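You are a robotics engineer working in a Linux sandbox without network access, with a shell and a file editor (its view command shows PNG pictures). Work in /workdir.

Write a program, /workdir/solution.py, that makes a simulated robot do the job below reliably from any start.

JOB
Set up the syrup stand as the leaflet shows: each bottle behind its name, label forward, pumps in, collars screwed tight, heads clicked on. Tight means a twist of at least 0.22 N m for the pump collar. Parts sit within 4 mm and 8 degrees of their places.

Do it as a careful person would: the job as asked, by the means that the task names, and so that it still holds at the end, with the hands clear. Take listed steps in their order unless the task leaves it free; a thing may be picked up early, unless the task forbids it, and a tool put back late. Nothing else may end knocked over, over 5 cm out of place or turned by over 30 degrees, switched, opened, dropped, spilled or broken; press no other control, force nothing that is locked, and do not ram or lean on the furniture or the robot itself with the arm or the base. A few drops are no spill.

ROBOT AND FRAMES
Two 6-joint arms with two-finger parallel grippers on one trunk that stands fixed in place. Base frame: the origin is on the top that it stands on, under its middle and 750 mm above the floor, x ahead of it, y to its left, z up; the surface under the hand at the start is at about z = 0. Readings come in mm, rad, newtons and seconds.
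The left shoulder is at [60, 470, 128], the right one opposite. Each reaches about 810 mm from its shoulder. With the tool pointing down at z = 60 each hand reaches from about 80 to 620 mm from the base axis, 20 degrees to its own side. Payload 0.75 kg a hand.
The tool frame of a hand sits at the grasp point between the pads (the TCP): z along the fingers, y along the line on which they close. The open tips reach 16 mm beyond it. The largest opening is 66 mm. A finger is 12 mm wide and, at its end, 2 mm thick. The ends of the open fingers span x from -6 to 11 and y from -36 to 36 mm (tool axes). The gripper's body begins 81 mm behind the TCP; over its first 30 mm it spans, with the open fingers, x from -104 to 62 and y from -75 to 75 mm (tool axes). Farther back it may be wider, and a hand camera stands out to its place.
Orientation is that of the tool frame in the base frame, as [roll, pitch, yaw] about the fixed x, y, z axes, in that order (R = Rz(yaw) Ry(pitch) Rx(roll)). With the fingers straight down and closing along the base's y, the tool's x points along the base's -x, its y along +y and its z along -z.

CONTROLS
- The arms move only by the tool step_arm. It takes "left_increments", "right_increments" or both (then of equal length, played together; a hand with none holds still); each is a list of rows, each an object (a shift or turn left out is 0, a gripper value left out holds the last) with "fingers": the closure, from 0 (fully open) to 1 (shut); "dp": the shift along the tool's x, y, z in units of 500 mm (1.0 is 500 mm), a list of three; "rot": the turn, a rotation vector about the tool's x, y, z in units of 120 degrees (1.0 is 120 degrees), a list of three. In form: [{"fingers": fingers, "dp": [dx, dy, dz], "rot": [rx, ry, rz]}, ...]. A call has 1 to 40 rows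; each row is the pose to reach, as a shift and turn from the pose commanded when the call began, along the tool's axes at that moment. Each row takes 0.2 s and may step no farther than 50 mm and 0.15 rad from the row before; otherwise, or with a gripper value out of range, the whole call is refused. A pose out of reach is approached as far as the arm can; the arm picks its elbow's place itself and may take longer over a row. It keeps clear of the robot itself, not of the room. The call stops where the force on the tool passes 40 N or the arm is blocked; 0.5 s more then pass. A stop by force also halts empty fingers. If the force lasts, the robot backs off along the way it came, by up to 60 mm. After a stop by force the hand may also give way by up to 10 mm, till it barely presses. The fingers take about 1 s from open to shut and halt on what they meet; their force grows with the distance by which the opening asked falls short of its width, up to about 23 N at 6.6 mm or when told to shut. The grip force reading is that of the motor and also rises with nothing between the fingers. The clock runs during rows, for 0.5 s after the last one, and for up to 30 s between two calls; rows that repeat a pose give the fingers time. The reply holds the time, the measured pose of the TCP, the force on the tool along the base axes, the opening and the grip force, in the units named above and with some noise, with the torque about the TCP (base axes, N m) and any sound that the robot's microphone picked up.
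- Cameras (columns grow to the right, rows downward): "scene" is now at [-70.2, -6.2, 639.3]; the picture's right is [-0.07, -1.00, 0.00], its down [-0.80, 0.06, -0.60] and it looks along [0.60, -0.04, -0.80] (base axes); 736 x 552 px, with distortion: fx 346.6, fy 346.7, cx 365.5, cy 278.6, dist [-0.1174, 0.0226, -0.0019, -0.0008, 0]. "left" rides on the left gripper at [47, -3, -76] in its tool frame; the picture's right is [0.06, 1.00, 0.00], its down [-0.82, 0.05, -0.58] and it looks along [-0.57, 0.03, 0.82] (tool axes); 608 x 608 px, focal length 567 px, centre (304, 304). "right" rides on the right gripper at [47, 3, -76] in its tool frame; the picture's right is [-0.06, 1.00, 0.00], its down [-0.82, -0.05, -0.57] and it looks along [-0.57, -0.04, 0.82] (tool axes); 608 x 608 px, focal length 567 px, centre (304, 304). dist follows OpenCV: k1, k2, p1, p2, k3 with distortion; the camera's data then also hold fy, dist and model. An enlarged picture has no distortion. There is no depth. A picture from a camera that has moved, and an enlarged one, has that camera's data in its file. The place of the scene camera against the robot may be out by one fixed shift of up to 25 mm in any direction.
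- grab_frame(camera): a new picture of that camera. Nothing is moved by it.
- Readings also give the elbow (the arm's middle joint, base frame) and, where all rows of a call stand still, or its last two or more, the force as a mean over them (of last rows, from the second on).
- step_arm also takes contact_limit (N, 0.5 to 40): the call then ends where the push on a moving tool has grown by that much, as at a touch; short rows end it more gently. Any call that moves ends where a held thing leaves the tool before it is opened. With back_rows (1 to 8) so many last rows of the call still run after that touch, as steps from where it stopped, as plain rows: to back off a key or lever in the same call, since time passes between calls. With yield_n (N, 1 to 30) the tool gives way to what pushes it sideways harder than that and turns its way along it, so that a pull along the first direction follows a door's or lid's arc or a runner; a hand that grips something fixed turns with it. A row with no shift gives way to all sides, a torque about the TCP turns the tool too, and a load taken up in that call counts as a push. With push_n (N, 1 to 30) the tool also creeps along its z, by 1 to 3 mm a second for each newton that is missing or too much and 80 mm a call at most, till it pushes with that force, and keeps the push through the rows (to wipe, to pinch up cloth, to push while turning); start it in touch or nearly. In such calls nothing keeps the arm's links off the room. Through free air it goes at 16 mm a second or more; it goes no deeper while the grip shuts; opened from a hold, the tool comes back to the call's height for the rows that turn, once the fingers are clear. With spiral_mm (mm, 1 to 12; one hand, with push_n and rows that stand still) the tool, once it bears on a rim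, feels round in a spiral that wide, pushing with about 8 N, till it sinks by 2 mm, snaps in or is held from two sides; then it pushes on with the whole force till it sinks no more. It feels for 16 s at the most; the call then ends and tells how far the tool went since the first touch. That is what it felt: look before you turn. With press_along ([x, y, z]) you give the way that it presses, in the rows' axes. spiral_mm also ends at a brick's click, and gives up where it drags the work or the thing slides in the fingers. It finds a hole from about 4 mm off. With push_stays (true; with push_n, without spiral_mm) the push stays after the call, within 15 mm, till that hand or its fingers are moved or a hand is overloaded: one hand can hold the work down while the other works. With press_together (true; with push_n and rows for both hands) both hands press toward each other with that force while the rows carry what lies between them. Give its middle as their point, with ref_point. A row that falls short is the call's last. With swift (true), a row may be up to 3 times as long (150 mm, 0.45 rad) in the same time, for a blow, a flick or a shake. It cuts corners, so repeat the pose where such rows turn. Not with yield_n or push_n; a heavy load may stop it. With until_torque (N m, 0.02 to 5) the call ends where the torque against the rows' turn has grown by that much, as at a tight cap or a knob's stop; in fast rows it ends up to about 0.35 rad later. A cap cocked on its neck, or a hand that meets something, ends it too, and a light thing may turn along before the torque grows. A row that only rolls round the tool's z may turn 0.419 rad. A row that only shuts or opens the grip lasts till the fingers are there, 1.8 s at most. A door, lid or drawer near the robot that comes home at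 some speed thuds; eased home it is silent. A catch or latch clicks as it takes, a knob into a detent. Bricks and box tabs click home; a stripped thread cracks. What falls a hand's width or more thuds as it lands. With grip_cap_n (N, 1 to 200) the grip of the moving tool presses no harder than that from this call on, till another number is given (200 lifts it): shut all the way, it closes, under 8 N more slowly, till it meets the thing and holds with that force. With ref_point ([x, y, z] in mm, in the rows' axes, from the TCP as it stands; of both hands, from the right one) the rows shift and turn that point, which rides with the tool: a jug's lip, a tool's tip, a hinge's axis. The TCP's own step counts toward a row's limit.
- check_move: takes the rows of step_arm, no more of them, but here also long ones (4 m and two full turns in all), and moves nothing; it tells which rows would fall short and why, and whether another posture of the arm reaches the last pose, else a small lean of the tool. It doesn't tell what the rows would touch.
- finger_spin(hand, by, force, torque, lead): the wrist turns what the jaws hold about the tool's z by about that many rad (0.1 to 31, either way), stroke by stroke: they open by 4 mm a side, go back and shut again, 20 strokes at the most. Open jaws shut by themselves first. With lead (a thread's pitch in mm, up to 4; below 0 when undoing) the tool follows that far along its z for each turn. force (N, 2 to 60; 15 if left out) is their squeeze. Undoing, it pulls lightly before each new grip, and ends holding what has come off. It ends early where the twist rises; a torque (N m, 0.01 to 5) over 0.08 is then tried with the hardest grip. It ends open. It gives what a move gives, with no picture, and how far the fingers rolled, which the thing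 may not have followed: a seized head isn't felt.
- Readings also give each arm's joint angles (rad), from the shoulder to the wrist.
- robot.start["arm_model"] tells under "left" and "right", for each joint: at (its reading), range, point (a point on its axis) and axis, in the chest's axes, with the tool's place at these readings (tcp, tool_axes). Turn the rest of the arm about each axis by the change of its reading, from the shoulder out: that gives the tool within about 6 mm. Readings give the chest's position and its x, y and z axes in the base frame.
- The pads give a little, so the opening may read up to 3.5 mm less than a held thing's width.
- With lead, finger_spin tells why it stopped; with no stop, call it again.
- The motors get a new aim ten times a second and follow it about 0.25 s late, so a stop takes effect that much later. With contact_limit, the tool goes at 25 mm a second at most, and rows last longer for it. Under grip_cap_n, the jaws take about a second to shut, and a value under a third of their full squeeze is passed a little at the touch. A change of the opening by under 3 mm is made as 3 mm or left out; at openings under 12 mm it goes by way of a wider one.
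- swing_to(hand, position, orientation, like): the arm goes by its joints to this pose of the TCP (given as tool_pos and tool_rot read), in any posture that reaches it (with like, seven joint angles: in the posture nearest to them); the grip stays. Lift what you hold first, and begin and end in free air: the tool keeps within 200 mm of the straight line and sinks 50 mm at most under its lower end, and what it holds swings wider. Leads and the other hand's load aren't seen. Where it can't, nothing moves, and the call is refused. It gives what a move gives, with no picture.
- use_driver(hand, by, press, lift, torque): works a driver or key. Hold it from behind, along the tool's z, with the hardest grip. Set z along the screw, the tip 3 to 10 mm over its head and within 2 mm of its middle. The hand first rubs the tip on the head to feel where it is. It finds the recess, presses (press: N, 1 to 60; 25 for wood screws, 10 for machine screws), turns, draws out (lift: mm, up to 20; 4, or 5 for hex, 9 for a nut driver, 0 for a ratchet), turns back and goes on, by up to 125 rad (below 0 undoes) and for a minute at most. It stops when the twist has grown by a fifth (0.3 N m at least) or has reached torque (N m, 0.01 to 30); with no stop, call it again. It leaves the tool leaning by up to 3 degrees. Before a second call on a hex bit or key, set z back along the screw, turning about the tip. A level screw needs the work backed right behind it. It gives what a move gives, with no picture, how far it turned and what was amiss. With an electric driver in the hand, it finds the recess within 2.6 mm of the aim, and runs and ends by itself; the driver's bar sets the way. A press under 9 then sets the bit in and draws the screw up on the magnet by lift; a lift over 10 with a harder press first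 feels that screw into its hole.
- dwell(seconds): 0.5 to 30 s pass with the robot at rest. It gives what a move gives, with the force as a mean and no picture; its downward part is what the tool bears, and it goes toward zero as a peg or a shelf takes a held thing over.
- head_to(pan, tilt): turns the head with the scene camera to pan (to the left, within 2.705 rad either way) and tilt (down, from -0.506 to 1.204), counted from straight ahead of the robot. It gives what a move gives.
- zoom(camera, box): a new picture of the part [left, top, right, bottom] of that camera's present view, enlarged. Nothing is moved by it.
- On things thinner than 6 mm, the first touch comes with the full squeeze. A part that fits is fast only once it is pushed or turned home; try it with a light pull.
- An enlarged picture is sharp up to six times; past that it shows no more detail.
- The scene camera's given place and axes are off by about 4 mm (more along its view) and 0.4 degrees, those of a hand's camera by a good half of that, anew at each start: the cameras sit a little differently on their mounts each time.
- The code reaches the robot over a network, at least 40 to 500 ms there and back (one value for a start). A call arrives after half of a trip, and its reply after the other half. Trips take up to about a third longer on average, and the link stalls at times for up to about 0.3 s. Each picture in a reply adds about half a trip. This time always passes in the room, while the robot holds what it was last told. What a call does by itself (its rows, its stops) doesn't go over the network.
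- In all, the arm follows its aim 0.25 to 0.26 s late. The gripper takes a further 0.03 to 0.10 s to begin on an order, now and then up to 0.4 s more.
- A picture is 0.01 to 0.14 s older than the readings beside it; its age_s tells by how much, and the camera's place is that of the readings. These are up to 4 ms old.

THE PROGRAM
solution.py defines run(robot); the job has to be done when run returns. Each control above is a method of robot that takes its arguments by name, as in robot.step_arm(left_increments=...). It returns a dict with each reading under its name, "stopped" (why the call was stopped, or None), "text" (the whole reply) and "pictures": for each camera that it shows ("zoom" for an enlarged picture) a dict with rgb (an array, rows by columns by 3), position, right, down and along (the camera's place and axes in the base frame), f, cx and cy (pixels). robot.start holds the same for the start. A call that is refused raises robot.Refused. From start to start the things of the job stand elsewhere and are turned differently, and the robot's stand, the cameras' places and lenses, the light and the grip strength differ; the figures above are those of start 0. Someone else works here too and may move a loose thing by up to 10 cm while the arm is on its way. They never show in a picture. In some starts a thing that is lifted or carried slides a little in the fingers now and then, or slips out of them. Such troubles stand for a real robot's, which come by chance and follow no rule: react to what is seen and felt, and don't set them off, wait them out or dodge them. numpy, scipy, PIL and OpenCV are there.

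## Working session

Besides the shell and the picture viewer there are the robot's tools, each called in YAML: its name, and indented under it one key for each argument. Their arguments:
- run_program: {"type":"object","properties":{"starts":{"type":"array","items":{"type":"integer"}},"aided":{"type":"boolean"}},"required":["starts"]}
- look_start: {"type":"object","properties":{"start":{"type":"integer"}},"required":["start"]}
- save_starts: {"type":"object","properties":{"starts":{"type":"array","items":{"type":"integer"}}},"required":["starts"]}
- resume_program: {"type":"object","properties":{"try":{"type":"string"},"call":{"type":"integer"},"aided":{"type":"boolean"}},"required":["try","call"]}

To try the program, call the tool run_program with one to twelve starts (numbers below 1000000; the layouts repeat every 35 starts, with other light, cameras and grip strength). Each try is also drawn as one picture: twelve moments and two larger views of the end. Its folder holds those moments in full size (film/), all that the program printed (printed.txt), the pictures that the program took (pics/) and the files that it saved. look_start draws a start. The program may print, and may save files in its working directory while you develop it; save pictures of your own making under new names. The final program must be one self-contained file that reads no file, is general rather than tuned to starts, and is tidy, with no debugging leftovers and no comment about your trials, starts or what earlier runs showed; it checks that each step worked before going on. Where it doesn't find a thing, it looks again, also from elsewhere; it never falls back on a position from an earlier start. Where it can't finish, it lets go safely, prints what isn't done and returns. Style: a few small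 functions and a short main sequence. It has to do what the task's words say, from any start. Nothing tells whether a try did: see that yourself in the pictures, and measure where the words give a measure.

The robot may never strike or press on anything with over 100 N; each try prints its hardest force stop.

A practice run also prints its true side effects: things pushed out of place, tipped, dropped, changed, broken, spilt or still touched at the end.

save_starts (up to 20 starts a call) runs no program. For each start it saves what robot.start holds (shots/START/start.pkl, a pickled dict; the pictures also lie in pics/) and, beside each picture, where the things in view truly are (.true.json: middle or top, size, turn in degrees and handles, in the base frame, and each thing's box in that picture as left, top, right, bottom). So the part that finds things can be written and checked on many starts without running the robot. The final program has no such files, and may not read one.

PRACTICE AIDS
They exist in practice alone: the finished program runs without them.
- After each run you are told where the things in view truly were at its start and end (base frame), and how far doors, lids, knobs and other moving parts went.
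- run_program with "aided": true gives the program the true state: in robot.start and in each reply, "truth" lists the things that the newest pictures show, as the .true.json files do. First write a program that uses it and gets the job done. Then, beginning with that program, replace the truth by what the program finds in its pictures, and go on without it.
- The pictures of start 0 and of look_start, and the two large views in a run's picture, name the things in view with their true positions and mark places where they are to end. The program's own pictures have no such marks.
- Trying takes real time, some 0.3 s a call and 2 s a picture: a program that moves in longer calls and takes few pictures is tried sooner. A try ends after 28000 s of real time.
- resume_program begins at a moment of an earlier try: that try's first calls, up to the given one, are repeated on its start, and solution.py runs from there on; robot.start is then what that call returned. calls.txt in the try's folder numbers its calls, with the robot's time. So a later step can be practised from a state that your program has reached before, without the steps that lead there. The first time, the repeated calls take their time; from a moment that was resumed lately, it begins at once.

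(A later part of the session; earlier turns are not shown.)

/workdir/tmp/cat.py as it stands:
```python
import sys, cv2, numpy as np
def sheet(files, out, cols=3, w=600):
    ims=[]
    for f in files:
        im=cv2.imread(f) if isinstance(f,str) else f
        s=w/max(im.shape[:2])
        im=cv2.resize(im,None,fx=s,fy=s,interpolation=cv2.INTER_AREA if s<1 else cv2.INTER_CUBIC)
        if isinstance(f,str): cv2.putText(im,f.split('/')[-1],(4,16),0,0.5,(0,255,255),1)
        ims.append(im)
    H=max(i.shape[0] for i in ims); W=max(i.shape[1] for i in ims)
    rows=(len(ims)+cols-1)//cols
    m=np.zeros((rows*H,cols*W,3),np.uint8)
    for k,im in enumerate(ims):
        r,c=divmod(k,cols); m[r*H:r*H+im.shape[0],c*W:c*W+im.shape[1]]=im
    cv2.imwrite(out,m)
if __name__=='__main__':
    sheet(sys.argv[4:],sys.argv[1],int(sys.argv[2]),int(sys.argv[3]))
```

View /workdir/tmp/a.png

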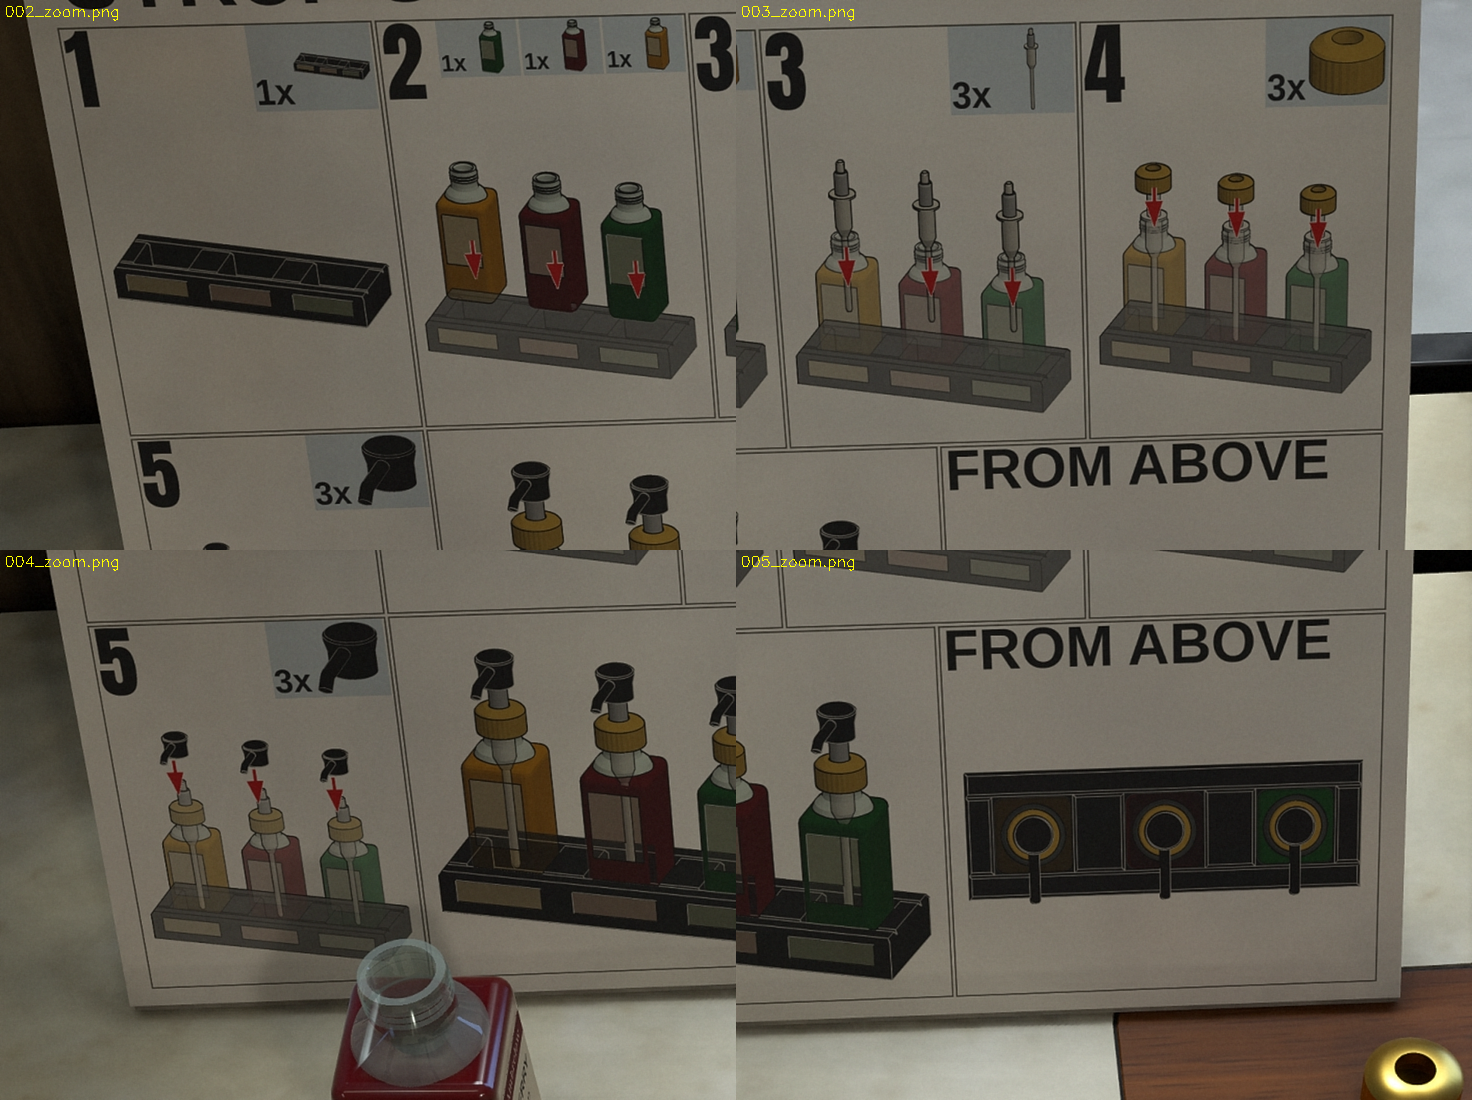

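```bash
cd /workdir; python3 tmp/cat.py tmp/b.png 2 736 runs/004_start0/pics/00[6-8]_zoom.png runs/004_start0/pics/010_zoom.png
```

```text
(no output)
```

View /workdir/tmp/b.png

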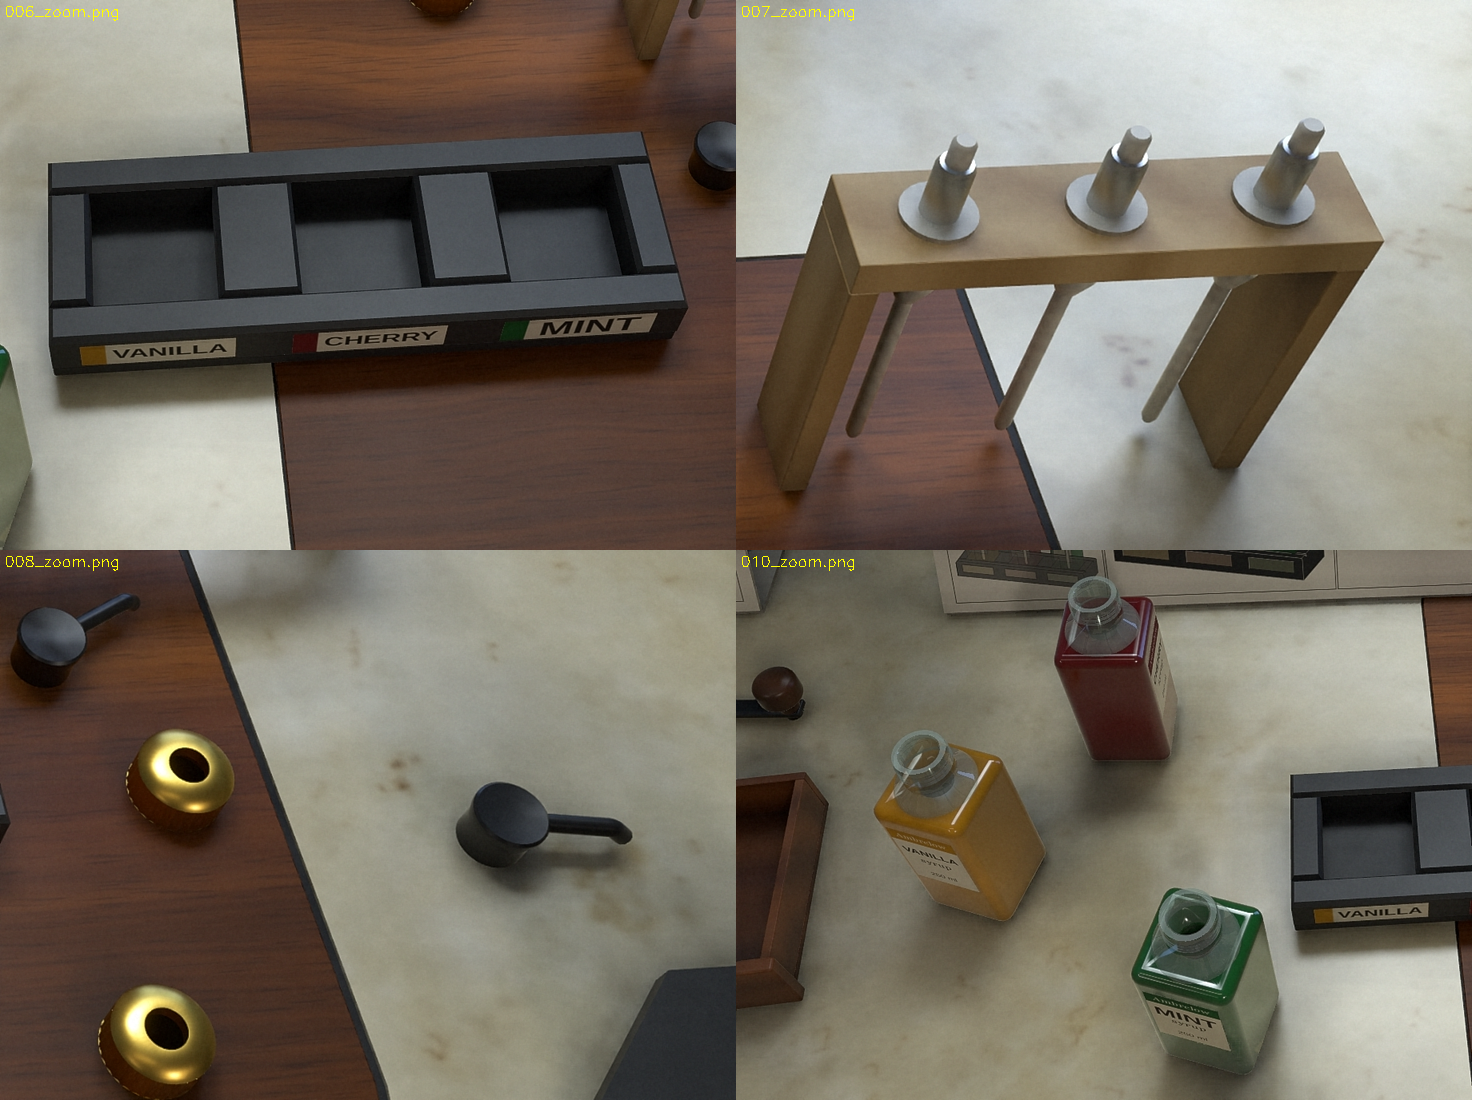

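View /workdir/runs/004_start0/film.png

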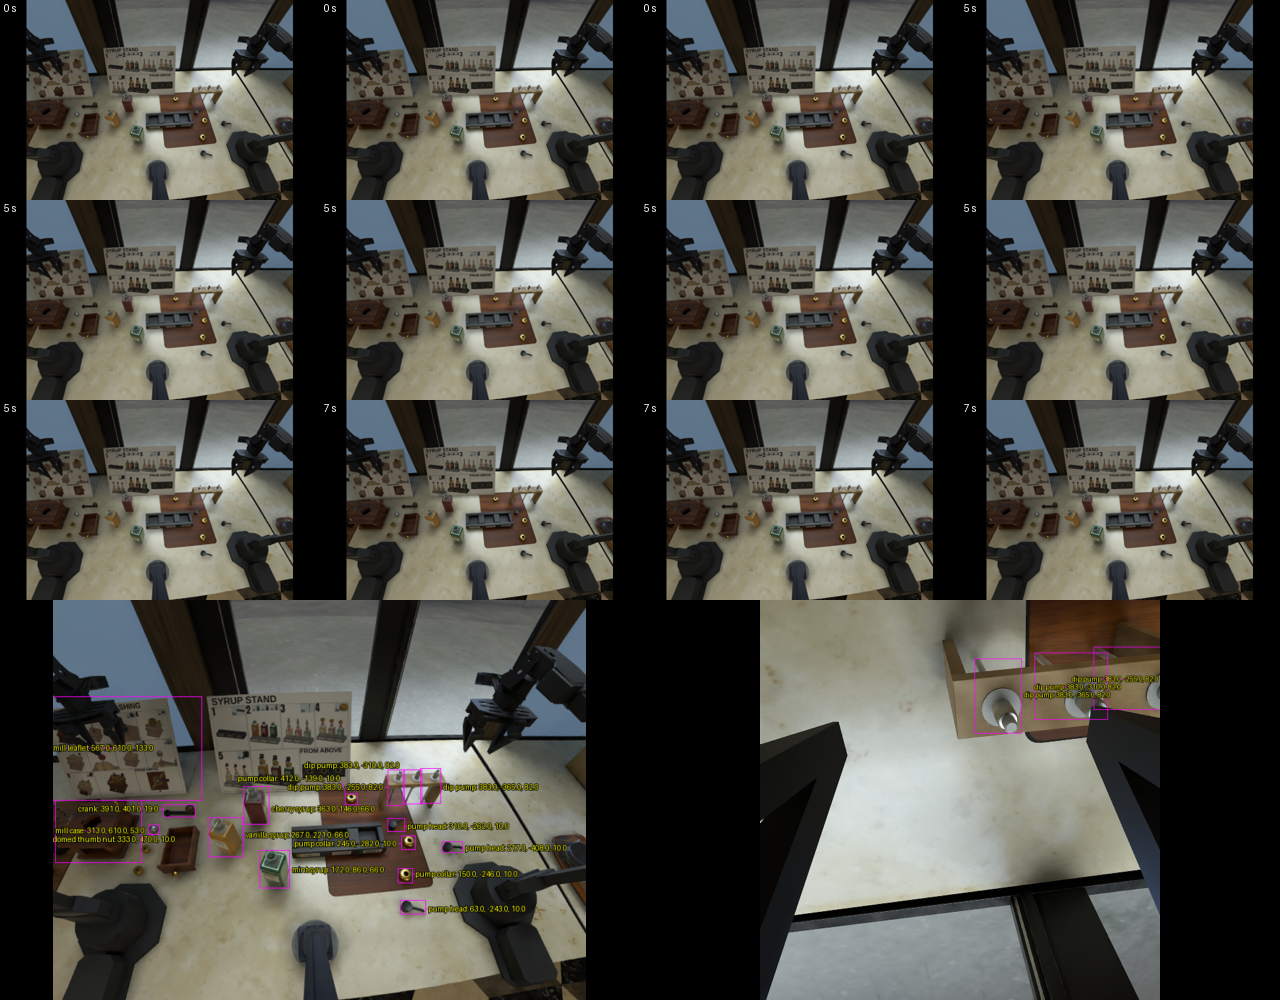

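```bash
cd /workdir; cat > tmp/chk.py <<'E'
import pickle, json, numpy as np, cv2
from scipy.optimize import least_squares
from scipy.spatial.transform import Rotation as Rot
def corners(t):
    c=np.array(t['centre']); s=np.array(t['size'])/2; R=Rot.from_euler('z',t['yaw'],degrees=True).as_matrix()
    return np.array([c+R@(s*[i,j,k]) for i in(-1,1) for j in(-1,1) for k in(-1,1)])
def proj(p,P,d=np.zeros(6)):
    R=np.array([p['right'],p['down'],p['along']]).T
    R=Rot.from_rotvec(d[3:]).as_matrix()@R
    q=(P-p['position']-d[:3])@R
    x=q[:,0]/q[:,2]; y=q[:,1]/q[:,2]
    if 'dist' in p:
        k1,k2,p1,p2,k3=p['dist']; r2=x*x+y*y; f=1+k1*r2+k2*r2*r2+k3*r2**3
        x,y=x*f+2*p1*x*y+p2*(r2+2*x*x), y*f+p1*(r2+2*y*y)+2*p2*x*y
    return np.c_[x*p['f']+p['cx'],y*p.get('fy',p['f'])+p['cy']]
for s in range(35):
    st=pickle.load(open(f'shots/{s}/start.pkl','rb'))
    for cam in ('scene','right','left'):
        d=json.load(open(f'shots/{s}/pics/000_{cam}.true.json'))['things']
        p=st['pictures'][cam]
        d=[t for t in d if 'leaflet' not in t['name'] and 'case' not in t['name']]
        if len(d)<3: continue
        def res(x):
            r=[]
            for t in d:
                u=proj(p,corners(t),x); r+=list(np.r_[u.min(0),u.max(0)]-t['box'])
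            return np.array(r)
        r0=res(np.zeros(6)); o=least_squares(res,np.zeros(6),x_scale=[1,1,1,.002,.002,.002],loss='soft_l1')
        print(s,cam,len(d),'rms0 %.1f rms %.1f'%(r0.std(),o.fun.std()),o.x[:3].round(1),np.degrees(o.x[3:]).round(2), p['f'])
E
python3 tmp/chk.py; cat shots/18/pics/000_left.true.json
```

```text
0 scene 14 rms0 4.0 rms 3.5 [59.  17.9 40.4] [-0.43  5.47 -0.55] 346.6
{"time_s": 0.0, "things": [{"name": "vanilla syrup", "centre": [290.0, 155.0, 66.0], "size": [50.0, 50.0, 132.0], "yaw": -98.0, "tilt": 0, "foot_top_z": [0.0, 132.0], "box": [464, 0, 608, 157]}, {"name": "dip pump", "centre": [383.0, -205.0, 82.0], "size": [26.0, 26.0, 152.0], "yaw": -90.0, "tilt": 0, "foot_top_z": [6.0, 158.0]}, {"name": "cherry syrup", "centre": [388.0, 113.0, 66.0], "size": [50.0, 50.0, 132.0], "yaw": -69.0, "tilt": 0, "foot_top_z": [0.0, 132.0], "box": [371, 164, 495, 337]}, {"name": "dip pump", "centre": [383.0, -260.0, 82.0], "size": [26.0, 26.0, 152.0], "yaw": -90.0, "tilt": 0, "foot_top_z": [6.0, 158.0]}, {"name": "mint syrup", "centre": [85.0, 141.0, 66.0], "size": [50.0, 50.0, 132.0], "yaw": -122.0, "tilt": 0, "foot_top_z": [0.0, 132.0]}, {"name": "dip pump", "centre": [383.0, -315.0, 82.0], "size": [26.0, 26.0, 152.0], "yaw": -90.0, "tilt": 0, "foot_top_z": [6.0, 158.0]}, {"name": "pump collar", "centre": [120.0, -106.0, 10.0], "size": [34.0, 34.0, 19.0], "yaw": -63.0, "tilt": 0, "foot_top_z": [0.0, 19.0]}, {"name": "pump head", "centre": [133.0, -238.0, 10.0], "size": [26.0, 59.0, 20.0], "yaw": -6.0, "tilt": 0, "foot_top_z": [0.0, 20.0]}, {"name": "pump collar", "centre": [380.0, -124.0, 10.0], "size": [34.0, 34.0, 19.0], "yaw": -59.0, "tilt": 0, "foot_top_z": [0.0, 19.0], "box": [13, 141, 78, 183]}, {"name": "pump head", "centre": [202.0, -209.0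, 10.0], "size": [26.0, 59.0, 20.0], "yaw": -5.0, "tilt": 0, "foot_top_z": [0.0, 20.0]}, {"name": "pump collar", "centre": [275.0, -238.0, 10.0], "size": [34.0, 34.0, 19.0], "yaw": -62.0, "tilt": 0, "foot_top_z": [0.0, 19.0]}, {"name": "pump head", "centre": [331.0, -245.0, 10.0], "size": [26.0, 59.0, 20.0], "yaw": -6.0, "tilt": 0, "foot_top_z": [0.0, 20.0]}, {"name": "syrup stand", "centre": [263.0, -30.0, 17.0], "size": [256.0, 84.0, 34.0], "yaw": -90.0, "tilt": 0, "foot_top_z": [0.0, 34.0], "box": [0, 0, 437, 83]}, {"name": "syrup leaflet", "centre": [547.0, -60.0, 133.0], "size": [420.0, 193.0, 265.0], "yaw": -87.0, "tilt": 0, "foot_top_z": [0.0, 265.0], "box": [0, 272, 484, 608]}]}Traceback (most recent call last):
  File "/workdir/tmp/chk.py", line 28, in <module>
    r0=res(np.zeros(6)); o=least_squares(res,np.zeros(6),x_scale=[1,1,1,.002,.002,.002],loss='soft_l1')
  File "/workdir/tmp/chk.py", line 26, in res
    u=proj(p,corners(t),x); r+=list(np.r_[u.min(0),u.max(0)]-t['box'])
                                                             ~^^^^^^^
KeyError: 'box'
```

```bash
cd /workdir; cat > solution.py <<'E'
import numpy as np, pickle, time
from scipy.spatial.transform import Rotation as Rot
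LOG=[]
def pose(r,h):
    return np.array(r[h+'_tool_pos']), Rot.from_euler('xyz',r[h+'_tool_rot']).as_matrix()
def down(yaw):
    return Rot.from_euler('z',yaw,degrees=True).as_matrix()@np.diag([-1.,1,-1])
def run(robot):
    r=robot.start
    cmd={h:pose(r,h) for h in ('left','right')}
    def go(h,p,R,step=30,hold=0,**kw):
        p0,R0=cmd[h]
        dp=R0.T@(np.array(p)-p0); rv=Rot.from_matrix(R0.T@R).as_rotvec()
        n=int(max(1,np.ceil(np.linalg.norm(dp)/step),np.ceil(np.linalg.norm(rv)/0.12)))
        rows=[{'dp':list(dp*k/n/500),'rot':list(rv*k/n/(2*np.pi/3))} for k in list(range(1,n+1))+[n]*hold]
        t=time.time()
        r=robot.step_arm(**{h+'_increments':rows},**kw)
        cmd[h]=(np.array(p,float),R)
        print('GO',h,p,n,'wall',round(time.time()-t,1),list(r['pictures'].keys()))
        print(r['text'])
        LOG.append(r)
        return r
    go('right',[300,-300,280],down(0))
    go('right',[250,-150,250],down(0))
    go('right',[200,-100,200],down(0))
    go('right',[200,-100,200],down(90))
    r=robot.grab_frame(camera='right'); print(r['text'],r.keys())
    r=robot.dwell(seconds=1); print(r['text'])
    r=robot.check_move(right_increments=[{'dp':[0,0.6,0]}]); print(r['text'], r.keys())
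    r=robot.head_to(pan=-0.2,tilt=1.0); print(r['text'],list(r['pictures'].keys()))
    try:
        r=robot.step_arm(right_increments=[{'dp':[0,0,0]}],pictures=False); print(r['text'],list(r['pictures'].keys()))
    except Exception as e: print('ERR',e)
    pickle.dump(LOG,open('log.pkl','wb'))
E
```

```text
(no output)
```

run_program:
  starts: [0]
  aided: true

```text
start 0: the program ran to its end; ended at 15 s after 9 calls; force stops 0; side effects: none; picture: runs/005_start0/film.png
truly, at the start (base frame, mm): vanilla syrup middle [267.0, 221.0, 66.0], turned -110.0 degrees; dip pump middle [383.0, -255.0, 82.0], turned -90.0 degrees; cherry syrup middle [363.0, 146.0, 66.0], turned -3.0 degrees; dip pump middle [383.0, -310.0, 82.0], turned -90.0 degrees; mint syrup middle [172.0, 86.0, 66.0], turned -109.0 degrees; dip pump middle [383.0, -365.0, 82.0], turned -90.0 degrees; pump collar middle [150.0, -246.0, 10.0], turned -127.0 degrees; pump head middle [63.0, -243.0, 10.0], turned -19.0 degrees; pump collar middle [245.0, -282.0, 10.0], turned -80.0 degrees; pump head middle [310.0, -262.0, 10.0], turned 27.0 degrees; pump collar middle [412.0, -139.0, 10.0], turned -57.0 degrees; pump head middle [217.0, -408.0, 10.0], turned -7.0 degrees; crank middle [391.0, 401.0, 19.0], turned -93.0 degrees; domed thumb nut middle [333.0, 470.0, 10.0], turned -90.0 degrees; mill case middle [313.0, 610.0, 53.0], turned -90.0 degrees; mill leaflet middle [567.0, 610.0, 133.0], turned -90.0 degrees
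truly, at the end (base frame, mm): vanilla syrup middle [267.0, 221.0, 66.0], turned -110.0 degrees; dip pump middle [383.0, -255.0, 82.0], turned -90.0 degrees; cherry syrup middle [363.0, 146.0, 66.0], turned -3.0 degrees; dip pump middle [383.0, -310.0, 82.0], turned -90.0 degrees; mint syrup middle [172.0, 86.0, 66.0], turned -109.0 degrees; dip pump middle [383.0, -365.0, 82.0], turned -90.0 degrees; pump collar middle [150.0, -246.0, 10.0], turned -127.0 degrees; pump head middle [63.0, -243.0, 10.0], turned -19.0 degrees; pump collar middle [245.0, -282.0, 10.0], turned -80.0 degrees; pump head middle [310.0, -262.0, 10.0], turned 27.0 degrees; pump head middle [217.0, -408.0, 10.0], turned -7.0 degrees; syrup stand middle [263.0, -80.0, 17.0], turned -90.0 degrees; crank middle [391.0, 401.0, 19.0], turned -93.0 degrees; domed thumb nut middle [333.0, 470.0, 10.0], turned -90.0 degrees; mill case middle [313.0, 610.0, 53.0], turned -90.0 degrees; mill leaflet middle [567.0, 610.0, 133.0], turned -90.0 degrees
per_force: 0.0
left_joint angles: [-0.002, -0.058, 0.0, 1.482, 0.0, 1.73, -0.003]
left_elbow: [101.9, 469.9, 431.0]
right_tool_pos: [201.6, -99.7, 199.6]
right_tool_rot: [-3.133, -0.011, -1.577]
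right_ft_force: [-0.9, -0.2, 1.5]
right_mean force: [-0.27, -0.76, 1.13]
right_moment: [-0.03, -0.02, 0.02]
right_opening: 66.0
right_gripper_force: 0.2
right_joint angles: [1.211, 0.131, 0.0, 1.501, -0.012, 1.517, -0.353]
right_elbow: [95.0, -378.0, 418.0]
chest position: [-0.1, -0.1, 127.9]
chest axes: [[1.0, 0.0, 0.0], [0.0, 1.0, 0.0], [0.0, 0.0, 1.0]]
head pan, tilt: [-0.068, 0.925]
right hand would fall short: row 1 (row 1: the arm would meet the robot's body; short by 76.0 mm and 0.0 rad; no clear posture reaches the last pose from here; it does with the tool turned by [0.0, -0.262, 0.0] rad about the base axes) dict_keys(['stopped', 'text', 'right hand would fall short', 'truth', 'pictures'])
clock: 14.0
left_tool_pos: [396.7, 470.9, 274.9]
left_tool_rot: [-3.142, -0.012, 3.141]
left_ft_force: [-0.6, 0.0, -0.2]
left_moment: [-0.01, 0.02, 0.01]
left_opening: 66.0
left_gripper_force: 0.1
left_joint angles: [-0.002, -0.058, 0.0, 1.482, 0.0, 1.73, -0.003]
left_elbow: [101.9, 469.9, 431.0]
right_tool_pos: [201.7, -99.9, 199.2]
right_tool_rot: [-3.133, -0.012, -1.577]
right_ft_force: [-0.3, -0.6, 0.9]
right_moment: [-0.03, 0.01, -0.02]
right_opening: 66.0
right_gripper_force: 0.1
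right_joint angles: [1.211, 0.133, 0.0, 1.501, -0.012, 1.517, -0.353]
right_elbow: [95.0, -378.0, 418.0]
chest position: [-0.1, -0.1, 127.9]
chest axes: [[1.0, 0.0, 0.0], [0.0, 1.0, 0.0], [0.0, 0.0, 1.0]]
head pan, tilt: [-0.201, 0.998] []
clock: 15.1
left_tool_pos: [396.7, 470.9, 274.8]
left_tool_rot: [-3.142, -0.012, 3.141]
left_ft_force: [0.3, 0.0, 0.6]
left_mean force: [0.27, 0.15, 0.08]
left_moment: [0.01, 0.03, 0.03]
left_opening: 66.0
left_gripper_force: 0.0
left_joint angles: [-0.002, -0.058, 0.0, 1.482, 0.0, 1.73, -0.003]
left_elbow: [101.9, 469.9, 431.0]
right_tool_pos: [201.6, -99.9, 199.1]
right_tool_rot: [-3.133, -0.012, -1.577]
right_ft_force: [-0.4, -1.5, 1.0]
right_mean force: [-0.48, -1.1, 1.0]
right_moment: [0.0, -0.05, -0.04]
right_opening: 66.0
right_gripper_force: 0.0
right_joint angles: [1.211, 0.133, 0.0, 1.501, -0.012, 1.517, -0.353]
right_elbow: [95.0, -378.0, 418.0]
right joints allow a turn about the tool's z of: [3.316, -2.618]
chest position: [-0.1, -0.1, 127.9]
chest axes: [[1.0, 0.0, 0.0], [0.0, 1.0, 0.0], [0.0, 0.0, 1.0]]
head pan, tilt: [-0.201, 0.998] []
```

```bash
cd /workdir; grep -v '^left\|^chest\|^head' runs/005_start0/printed.txt | head -70; ls runs/005_start0 runs/005_start0/pics; cat runs/005_start0/calls.txt
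```

```text
GO right [300, -300, 280] 4 wall 1.2 []
clock: 1.6
right_tool_pos: [298.6, -301.8, 278.9]
right_tool_rot: [-3.135, -0.004, -3.142]
right_ft_force: [-3.7, -2.9, -3.2]
right_moment: [-0.16, 0.19, 0.0]
right_opening: 66.0
right_gripper_force: 0.1
right_joint angles: [0.616, -0.208, 0.0, 1.628, -0.003, 1.728, 0.614]
right_elbow: [57.0, -472.1, 433.9]
right joints allow a turn about the tool's z of: [2.443, -3.665]
GO right [250, -150, 250] 6 wall 1.4 []
clock: 3.8
right_tool_pos: [246.7, -151.7, 248.6]
right_tool_rot: [-3.13, 0.002, -3.142]
right_ft_force: [-3.5, -6.1, -3.7]
right_moment: [-0.16, 0.16, 0.03]
right_opening: 66.0
right_gripper_force: 0.0
right_joint angles: [1.044, 0.042, 0.0, 1.452, -0.007, 1.658, 1.042]
right_elbow: [96.0, -407.8, 425.0]
right joints allow a turn about the tool's z of: [1.92, -4.014]
GO right [200, -100, 200] 3 wall 1.1 []
clock: 5.3
right_tool_pos: [200.5, -100.1, 203.4]
right_tool_rot: [-3.138, 0.008, 3.142]
right_ft_force: [-0.2, 0.4, 4.0]
right_moment: [-0.25, 0.14, -0.03]
right_opening: 66.0
right_gripper_force: 0.0
right_joint angles: [1.213, 0.124, 0.0, 1.497, -0.009, 1.52, 1.213]
right_elbow: [94.0, -380.2, 418.1]
right joints allow a turn about the tool's z of: [1.745, -4.189]
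GO right [200, -100, 200] 14 wall 2.9 []
clock: 9.2
right_tool_pos: [201.6, -99.6, 200.0]
right_tool_rot: [-3.131, -0.011, -1.577]
right_ft_force: [0.1, -2.1, 1.8]
right_moment: [0.01, -0.05, -0.01]
right_opening: 66.0
right_gripper_force: 0.1
right_joint angles: [1.211, 0.131, 0.0, 1.499, -0.012, 1.517, -0.353]
right_elbow: [95.0, -378.0, 418.0]
right joints allow a turn about the tool's z of: [3.316, -2.618]
taken dict_keys(['stopped', 'text', 'taken', 'truth', 'pictures'])
clock: 11.9
right_tool_pos: [201.6, -99.7, 199.6]
right_tool_rot: [-3.133, -0.011, -1.577]
right_ft_force: [-0.9, -0.2, 1.5]
right_mean force: [-0.27, -0.76, 1.13]
right_moment: [-0.03, -0.02, 0.02]
right_opening: 66.0
right_gripper_force: 0.2
right_joint angles: [1.211, 0.131, 0.0, 1.501, -0.012, 1.517, -0.353]
right_elbow: [95.0, -378.0, 418.0]
right hand would fall short: row 1 (row 1: the arm would meet the robot's body; short by 76.0 mm and 0.0 rad; no clear posture reaches the last pose from here; it does with the tool turned by [0.0, -0.262, 0.0] rad about the base axes) dict_keys(['stopped', 'text', 'right hand would fall short', 'truth', 'pictures'])
clock: 14.0
right_tool_pos: [201.7, -99.9, 199.2]
right_tool_rot: [-3.133, -0.012, -1.577]
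right_ft_force: [-0.3, -0.6, 0.9]
right_moment: [-0.03, 0.01, -0.02]
right_opening: 66.0
right_gripper_force: 0.1
right_joint angles: [1.211, 0.133, 0.0, 1.501, -0.012, 1.517, -0.353]
right_elbow: [95.0, -378.0, 418.0]
clock: 15.1
right_tool_pos: [201.6, -99.9, 199.1]
right_tool_rot: [-3.133, -0.012, -1.577]
right_ft_force: [-0.4, -1.5, 1.0]
right_mean force: [-0.48, -1.1, 1.0]
runs/005_start0:
calls.txt
film
film.png
log.pkl
pics
printed.txt
solution.py

runs/005_start0/pics:
000_left.json
000_left.png
000_right.json
000_right.png
000_scene.json
000_scene.png
006_right.json
006_right.png
1 1.6 s step_arm
2 3.8 s step_arm
3 5.3 s step_arm
4 9.2 s step_arm
5 9.6 s grab_frame
6 11.9 s dwell
7 12.4 s check_move
8 14.0 s head_to
9 15.1 s step_arm
```

```bash
cd /workdir; mkdir -p dev; cat > dev/x0.py <<'E'
import numpy as np, pickle, time, cv2
from scipy.spatial.transform import Rotation as Rot
LOG=[]
def pose(r,h):
    return np.array(r[h+'_tool_pos']), Rot.from_euler('xyz',r[h+'_tool_rot']).as_matrix()
def down(yaw,tilt=0,az=None):
    R=Rot.from_euler('z',yaw,degrees=True).as_matrix()@np.diag([-1.,1,-1])
    a=np.radians(yaw if az is None else az)
    return Rot.from_rotvec(np.radians(tilt)*np.array([np.sin(a),-np.cos(a),0])).as_matrix()@R
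class X:
    def __init__(s,robot):
        s.robot=robot; s.r=robot.start; s.cmd={h:pose(s.r,h) for h in ('left','right')}
    def go(s,h,p=None,R=None,step=30,hold=0,fingers=None,quiet=False,**kw):
        p0,R0=s.cmd[h]
        if p is None: p=p0
        if R is None: R=R0
        dp=R0.T@(np.array(p)-p0); rv=Rot.from_matrix(R0.T@R).as_rotvec()
        n=int(max(1,np.ceil(np.linalg.norm(dp)/step),np.ceil(np.linalg.norm(rv)/0.12)))
        rows=[{'dp':list(dp*k/n/500),'rot':list(rv*k/n/(2*np.pi/3))} for k in list(range(1,n+1))+[n]*hold]
        if fingers is not None:
            for w in rows: w['fingers']=fingers
        r=s.r=s.robot.step_arm(**{h+'_increments':rows},**kw)
        s.cmd[h]=(np.array(p,float),R)
        if not quiet: s.show(h,'GO %s'%np.round(p,1))
        return r
    def show(s,h,msg=''):
        r=s.r; q,Q=pose(r,h); p,R=s.cmd[h]
        print(msg,h,'t',r['clock'],'at',q,'err',(q-p).round(1),np.degrees(Rot.from_matrix(Q@R.T).as_rotvec()).round(1),'F',r[h+'_ft_force'],'M',r[h+'_moment'],'open',r[h+'_opening'],r[h+'_gripper_force'],'stop',r['stopped'])
        extra=[l for l in r['text'].split('\n') if not l.startswith(('left_','right_','chest','head pan','clock','left joints','right joints'))]
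        if extra: print('    ',extra)
    def pic(s,cam,box=None,tag=''):
        r=s.robot.grab_frame(camera=cam) if box is None else s.robot.zoom(camera=cam,box=box)
        p=list(r['pictures'].values())[0]
        LOG.append(dict(cam=cam,box=box,pic=p,read={k:v for k,v in s.r.items() if k not in('pictures',)},truth=r.get('truth'),tag=tag))
        return p
    def save(s):
        pickle.dump(dict(log=LOG,start={k:v for k,v in s.robot.start.items()}),open('log.pkl','wb'))
E
cat > dev/e1.py <<'E'
def run(robot):
    x=X(robot)
    h='right'
    x.go(h,[250,-250,280],down(0))
    for p,yaw,tilt in [([200,-120,200],0,0),([200,-120,120],0,0),([263,-220,200],90,0),([263,-200,100],90,0),([263,-160,200],60,0),([263,-140,200],90,-20),([330,-120,200],180,0),([330,-120,200],135,0),
                       ([263,-50,180],200,0),([263,-140,200],90,0),([200,-120,200],0,0),([263,0,200],-60,0),([263,-50,200],-90,0),([200,-120,200],0,0),([230,-120,280],0,-20),([263,-120,280],60,-25)]:
        x.go(h,p,down(yaw,tilt),hold=2)
        x.pic(h)
    x.go(h,[250,-350,280],down(0))
    x.save()
E
cat dev/x0.py dev/e1.py > solution.py
```

```text
(no output)
```

run_program:
  starts: [0]
  aided: true

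```text
start 0: the program ran to its end; ended at 66 s after 34 calls; force stops 0; side effects: none; picture: runs/006_start0/film.png
truly, at the start (base frame, mm): vanilla syrup middle [267.0, 221.0, 66.0], turned -110.0 degrees; dip pump middle [383.0, -255.0, 82.0], turned -90.0 degrees; cherry syrup middle [363.0, 146.0, 66.0], turned -3.0 degrees; dip pump middle [383.0, -310.0, 82.0], turned -90.0 degrees; mint syrup middle [172.0, 86.0, 66.0], turned -109.0 degrees; dip pump middle [383.0, -365.0, 82.0], turned -90.0 degrees; pump collar middle [150.0, -246.0, 10.0], turned -127.0 degrees; pump head middle [63.0, -243.0, 10.0], turned -19.0 degrees; pump collar middle [245.0, -282.0, 10.0], turned -80.0 degrees; pump head middle [310.0, -262.0, 10.0], turned 27.0 degrees; pump collar middle [412.0, -139.0, 10.0], turned -57.0 degrees; pump head middle [217.0, -408.0, 10.0], turned -7.0 degrees; crank middle [391.0, 401.0, 19.0], turned -93.0 degrees; domed thumb nut middle [333.0, 470.0, 10.0], turned -90.0 degrees; mill case middle [313.0, 610.0, 53.0], turned -90.0 degrees; mill leaflet middle [567.0, 610.0, 133.0], turned -90.0 degrees
truly, at the end (base frame, mm): vanilla syrup middle [267.0, 221.0, 66.0], turned -110.0 degrees; dip pump middle [383.0, -255.0, 82.0], turned -90.0 degrees; cherry syrup middle [363.0, 146.0, 66.0], turned -3.0 degrees; dip pump middle [383.0, -310.0, 82.0], turned -90.0 degrees; mint syrup middle [172.0, 86.0, 66.0], turned -109.0 degrees; dip pump middle [383.0, -365.0, 82.0], turned -90.0 degrees; pump collar middle [150.0, -246.0, 10.0], turned -127.0 degrees; pump head middle [63.0, -243.0, 10.0], turned -19.0 degrees; pump collar middle [245.0, -282.0, 10.0], turned -80.0 degrees; pump head middle [310.0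, -262.0, 10.0], turned 27.0 degrees; pump collar middle [412.0, -139.0, 10.0], turned -57.0 degrees; pump head middle [217.0, -408.0, 10.0], turned -7.0 degrees; crank middle [391.0, 401.0, 19.0], turned -93.0 degrees; domed thumb nut middle [333.0, 470.0, 10.0], turned -90.0 degrees; mill case middle [313.0, 610.0, 53.0], turned -90.0 degrees; mill leaflet middle [567.0, 610.0, 133.0], turned -90.0 degrees
 F [1.3, 1.3, -3.7] M [0.23, -0.1, 0.02] open 66.0 0.2 stop None
GO [ 263 -200  100] right t 15.3 at [ 268.4 -198.9  103.8] err [5.4 1.1 3.8] [-0.3 -0.6 -0.2] F [0.6, 0.7, 3.4] M [-0.17, 0.2, -0.03] open 66.0 0.1 stop None
GO [ 263 -160  200] right t 18.4 at [ 263.2 -162.5  198. ] err [ 0.2 -2.5 -2. ] [-0.7 -0.3 -0.1] F [-2.8, -6.6, -3.6] M [0.21, -0.16, 0.03] open 66.0 0.1 stop None
GO [ 263 -140  200] right t 21.7 at [ 262.9 -142.2  198.5] err [-0.1 -2.2 -1.5] [-0.5 -0.4 -0.3] F [-3.9, -8.0, -3.7] M [0.27, -0.08, 0.04] open 66.0 0.0 stop None
GO [ 330 -120  200] right t 26.7 at [ 329.6 -121.4  198.4] err [-0.4 -1.4 -1.6] [-0.9 -0.1 -0.2] F [-5.6, -6.2, -3.1] M [0.05, -0.19, 0.0] open 66.0 0.0 stop None
GO [ 330 -120  200] right t 30.2 at [ 330.  -120.6  198.5] err [ 0.  -0.6 -1.5] [-0.8 -0.1  0.2] F [-0.8, -0.4, 0.8] M [-0.08, 0.05, 0.0] open 66.0 0.1 stop None
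GO [263 -50 180] right t 34.3 at [264.3 -51.2 177.7] err [ 1.3 -1.2 -2.3] [-0.8 -0.3 -0.5] F [-3.5, -10.0, -4.5] M [0.15, -0.01, -0.05] open 66.0 0.1 stop None
GO [ 263 -140  200] right t 39.6 at [ 264.9 -138.7  193.4] err [ 1.9  1.3 -6.6] [-1.3  0.1  0.3] F [3.2, 5.9, 1.8] M [-0.09, -0.07, 0.04] open 66.0 0.1 stop None
GO [ 200 -120  200] right t 44.5 at [ 203.  -118.8  193.2] err [ 3.   1.2 -6.8] [-1.4  0.  -0.1] F [2.4, 6.6, 1.5] M [-0.21, 0.14, 0.0] open 66.0 0.1 stop None
GO [263   0 200] right t 48.5 at [261.6  -0.4 196.4] err [-1.4 -0.4 -3.6] [-0.8 -0.4  0.4] F [-5.2, -12.3, -3.7] M [0.21, -0.02, 0.03] open 66.0 0.1 stop None
GO [263 -50 200] right t 51.8 at [264.1 -48.4 188.7] err [  1.1   1.6 -11.3] [-1.7  0.2  0.3] F [6.5, 13.1, 3.3] M [-0.24, 0.14, -0.01] open 66.0 0.1 stop None
GO [ 200 -120  200] right t 56.7 at [ 202.7 -119.7  194.4] err [ 2.7  0.3 -5.6] [-1.5 -0.  -0.6] F [3.1, 7.5, 1.3] M [-0.09, 0.15, -0.05] open 66.0 0.1 stop None
GO [ 230 -120  280] right t 59.4 at [ 228.3 -122.3  277.4] err [-1.7 -2.3 -2.6] [-0.7 -0.6 -0.1] F [-5.4, -8.4, -5.7] M [0.15, -0.22, -0.11] open 66.0 0.0 stop None
GO [ 263 -120  280] right t 62.1 at [ 246.4 -122.   277.6] err [-16.6  -2.   -2.4] [  1.2  -2.8 -32.2] F [-6.5, -10.2, -6.3] M [0.28, -0.05, -0.04] open 66.0 0.1 stop None
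     ['right hand out of reach, approached as far as the arm can: row 5 (row 5: joint 5 at its end (1 is at the shoulder); short by 4.0 mm and 0.087 rad)']
GO [ 250 -350  280] right t 65.9 at [ 113.  -306.7  271. ] err [-137.    43.3   -9. ] [  1.8  -2.8 -31.5] F [1.9, 4.8, 2.7] M [0.26, 0.0, 0.03] open 66.0 0.1 stop None
```

```bash
cd /workdir; python3 tmp/cat.py tmp/a.png 4 450 $(ls runs/006_start0/pics/*_right.png | tail -16); head -8 runs/006_start0/printed.txt
```

```text
GO [ 250 -250  280] right t 2.2 at [ 248.  -249.4  280.3] err [-2.   0.6  0.3] [-0.6  0.2 -0. ] F [-2.5, -4.0, -4.0] M [0.02, 0.01, 0.01] open 66.0 0.1 stop None
GO [ 200 -120  200] right t 4.8 at [ 197.9 -122.1  198.3] err [-2.1 -2.1 -1.7] [-1.  -0.1 -0. ] F [-2.6, -7.1, -2.0] M [-0.21, 0.13, 0.02] open 66.0 0.1 stop None
GO [ 200 -120  120] right t 7.5 at [ 199.9 -118.7  123.6] err [-0.1  1.3  3.6] [-0.2 -0.3  0. ] F [0.2, 0.0, 2.6] M [-0.2, 0.19, -0.01] open 66.0 0.2 stop None
GO [ 263 -220  200] right t 12.4 at [ 264.4 -219.4  190.9] err [ 1.4  0.6 -9.1] [-1.4  0.3 -0.2] F [1.3, 1.3, -3.7] M [0.23, -0.1, 0.02] open 66.0 0.2 stop None
GO [ 263 -200  100] right t 15.3 at [ 268.4 -198.9  103.8] err [5.4 1.1 3.8] [-0.3 -0.6 -0.2] F [0.6, 0.7, 3.4] M [-0.17, 0.2, -0.03] open 66.0 0.1 stop None
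GO [ 263 -160  200] right t 18.4 at [ 263.2 -162.5  198. ] err [ 0.2 -2.5 -2. ] [-0.7 -0.3 -0.1] F [-2.8, -6.6, -3.6] M [0.21, -0.16, 0.03] open 66.0 0.1 stop None
GO [ 263 -140  200] right t 21.7 at [ 262.9 -142.2  198.5] err [-0.1 -2.2 -1.5] [-0.5 -0.4 -0.3] F [-3.9, -8.0, -3.7] M [0.27, -0.08, 0.04] open 66.0 0.0 stop None
GO [ 330 -120  200] right t 26.7 at [ 329.6 -121.4  198.4] err [-0.4 -1.4 -1.6] [-0.9 -0.1 -0.2] F [-5.6, -6.2, -3.1] M [0.05, -0.19, 0.0] open 66.0 0.0 stop None
```

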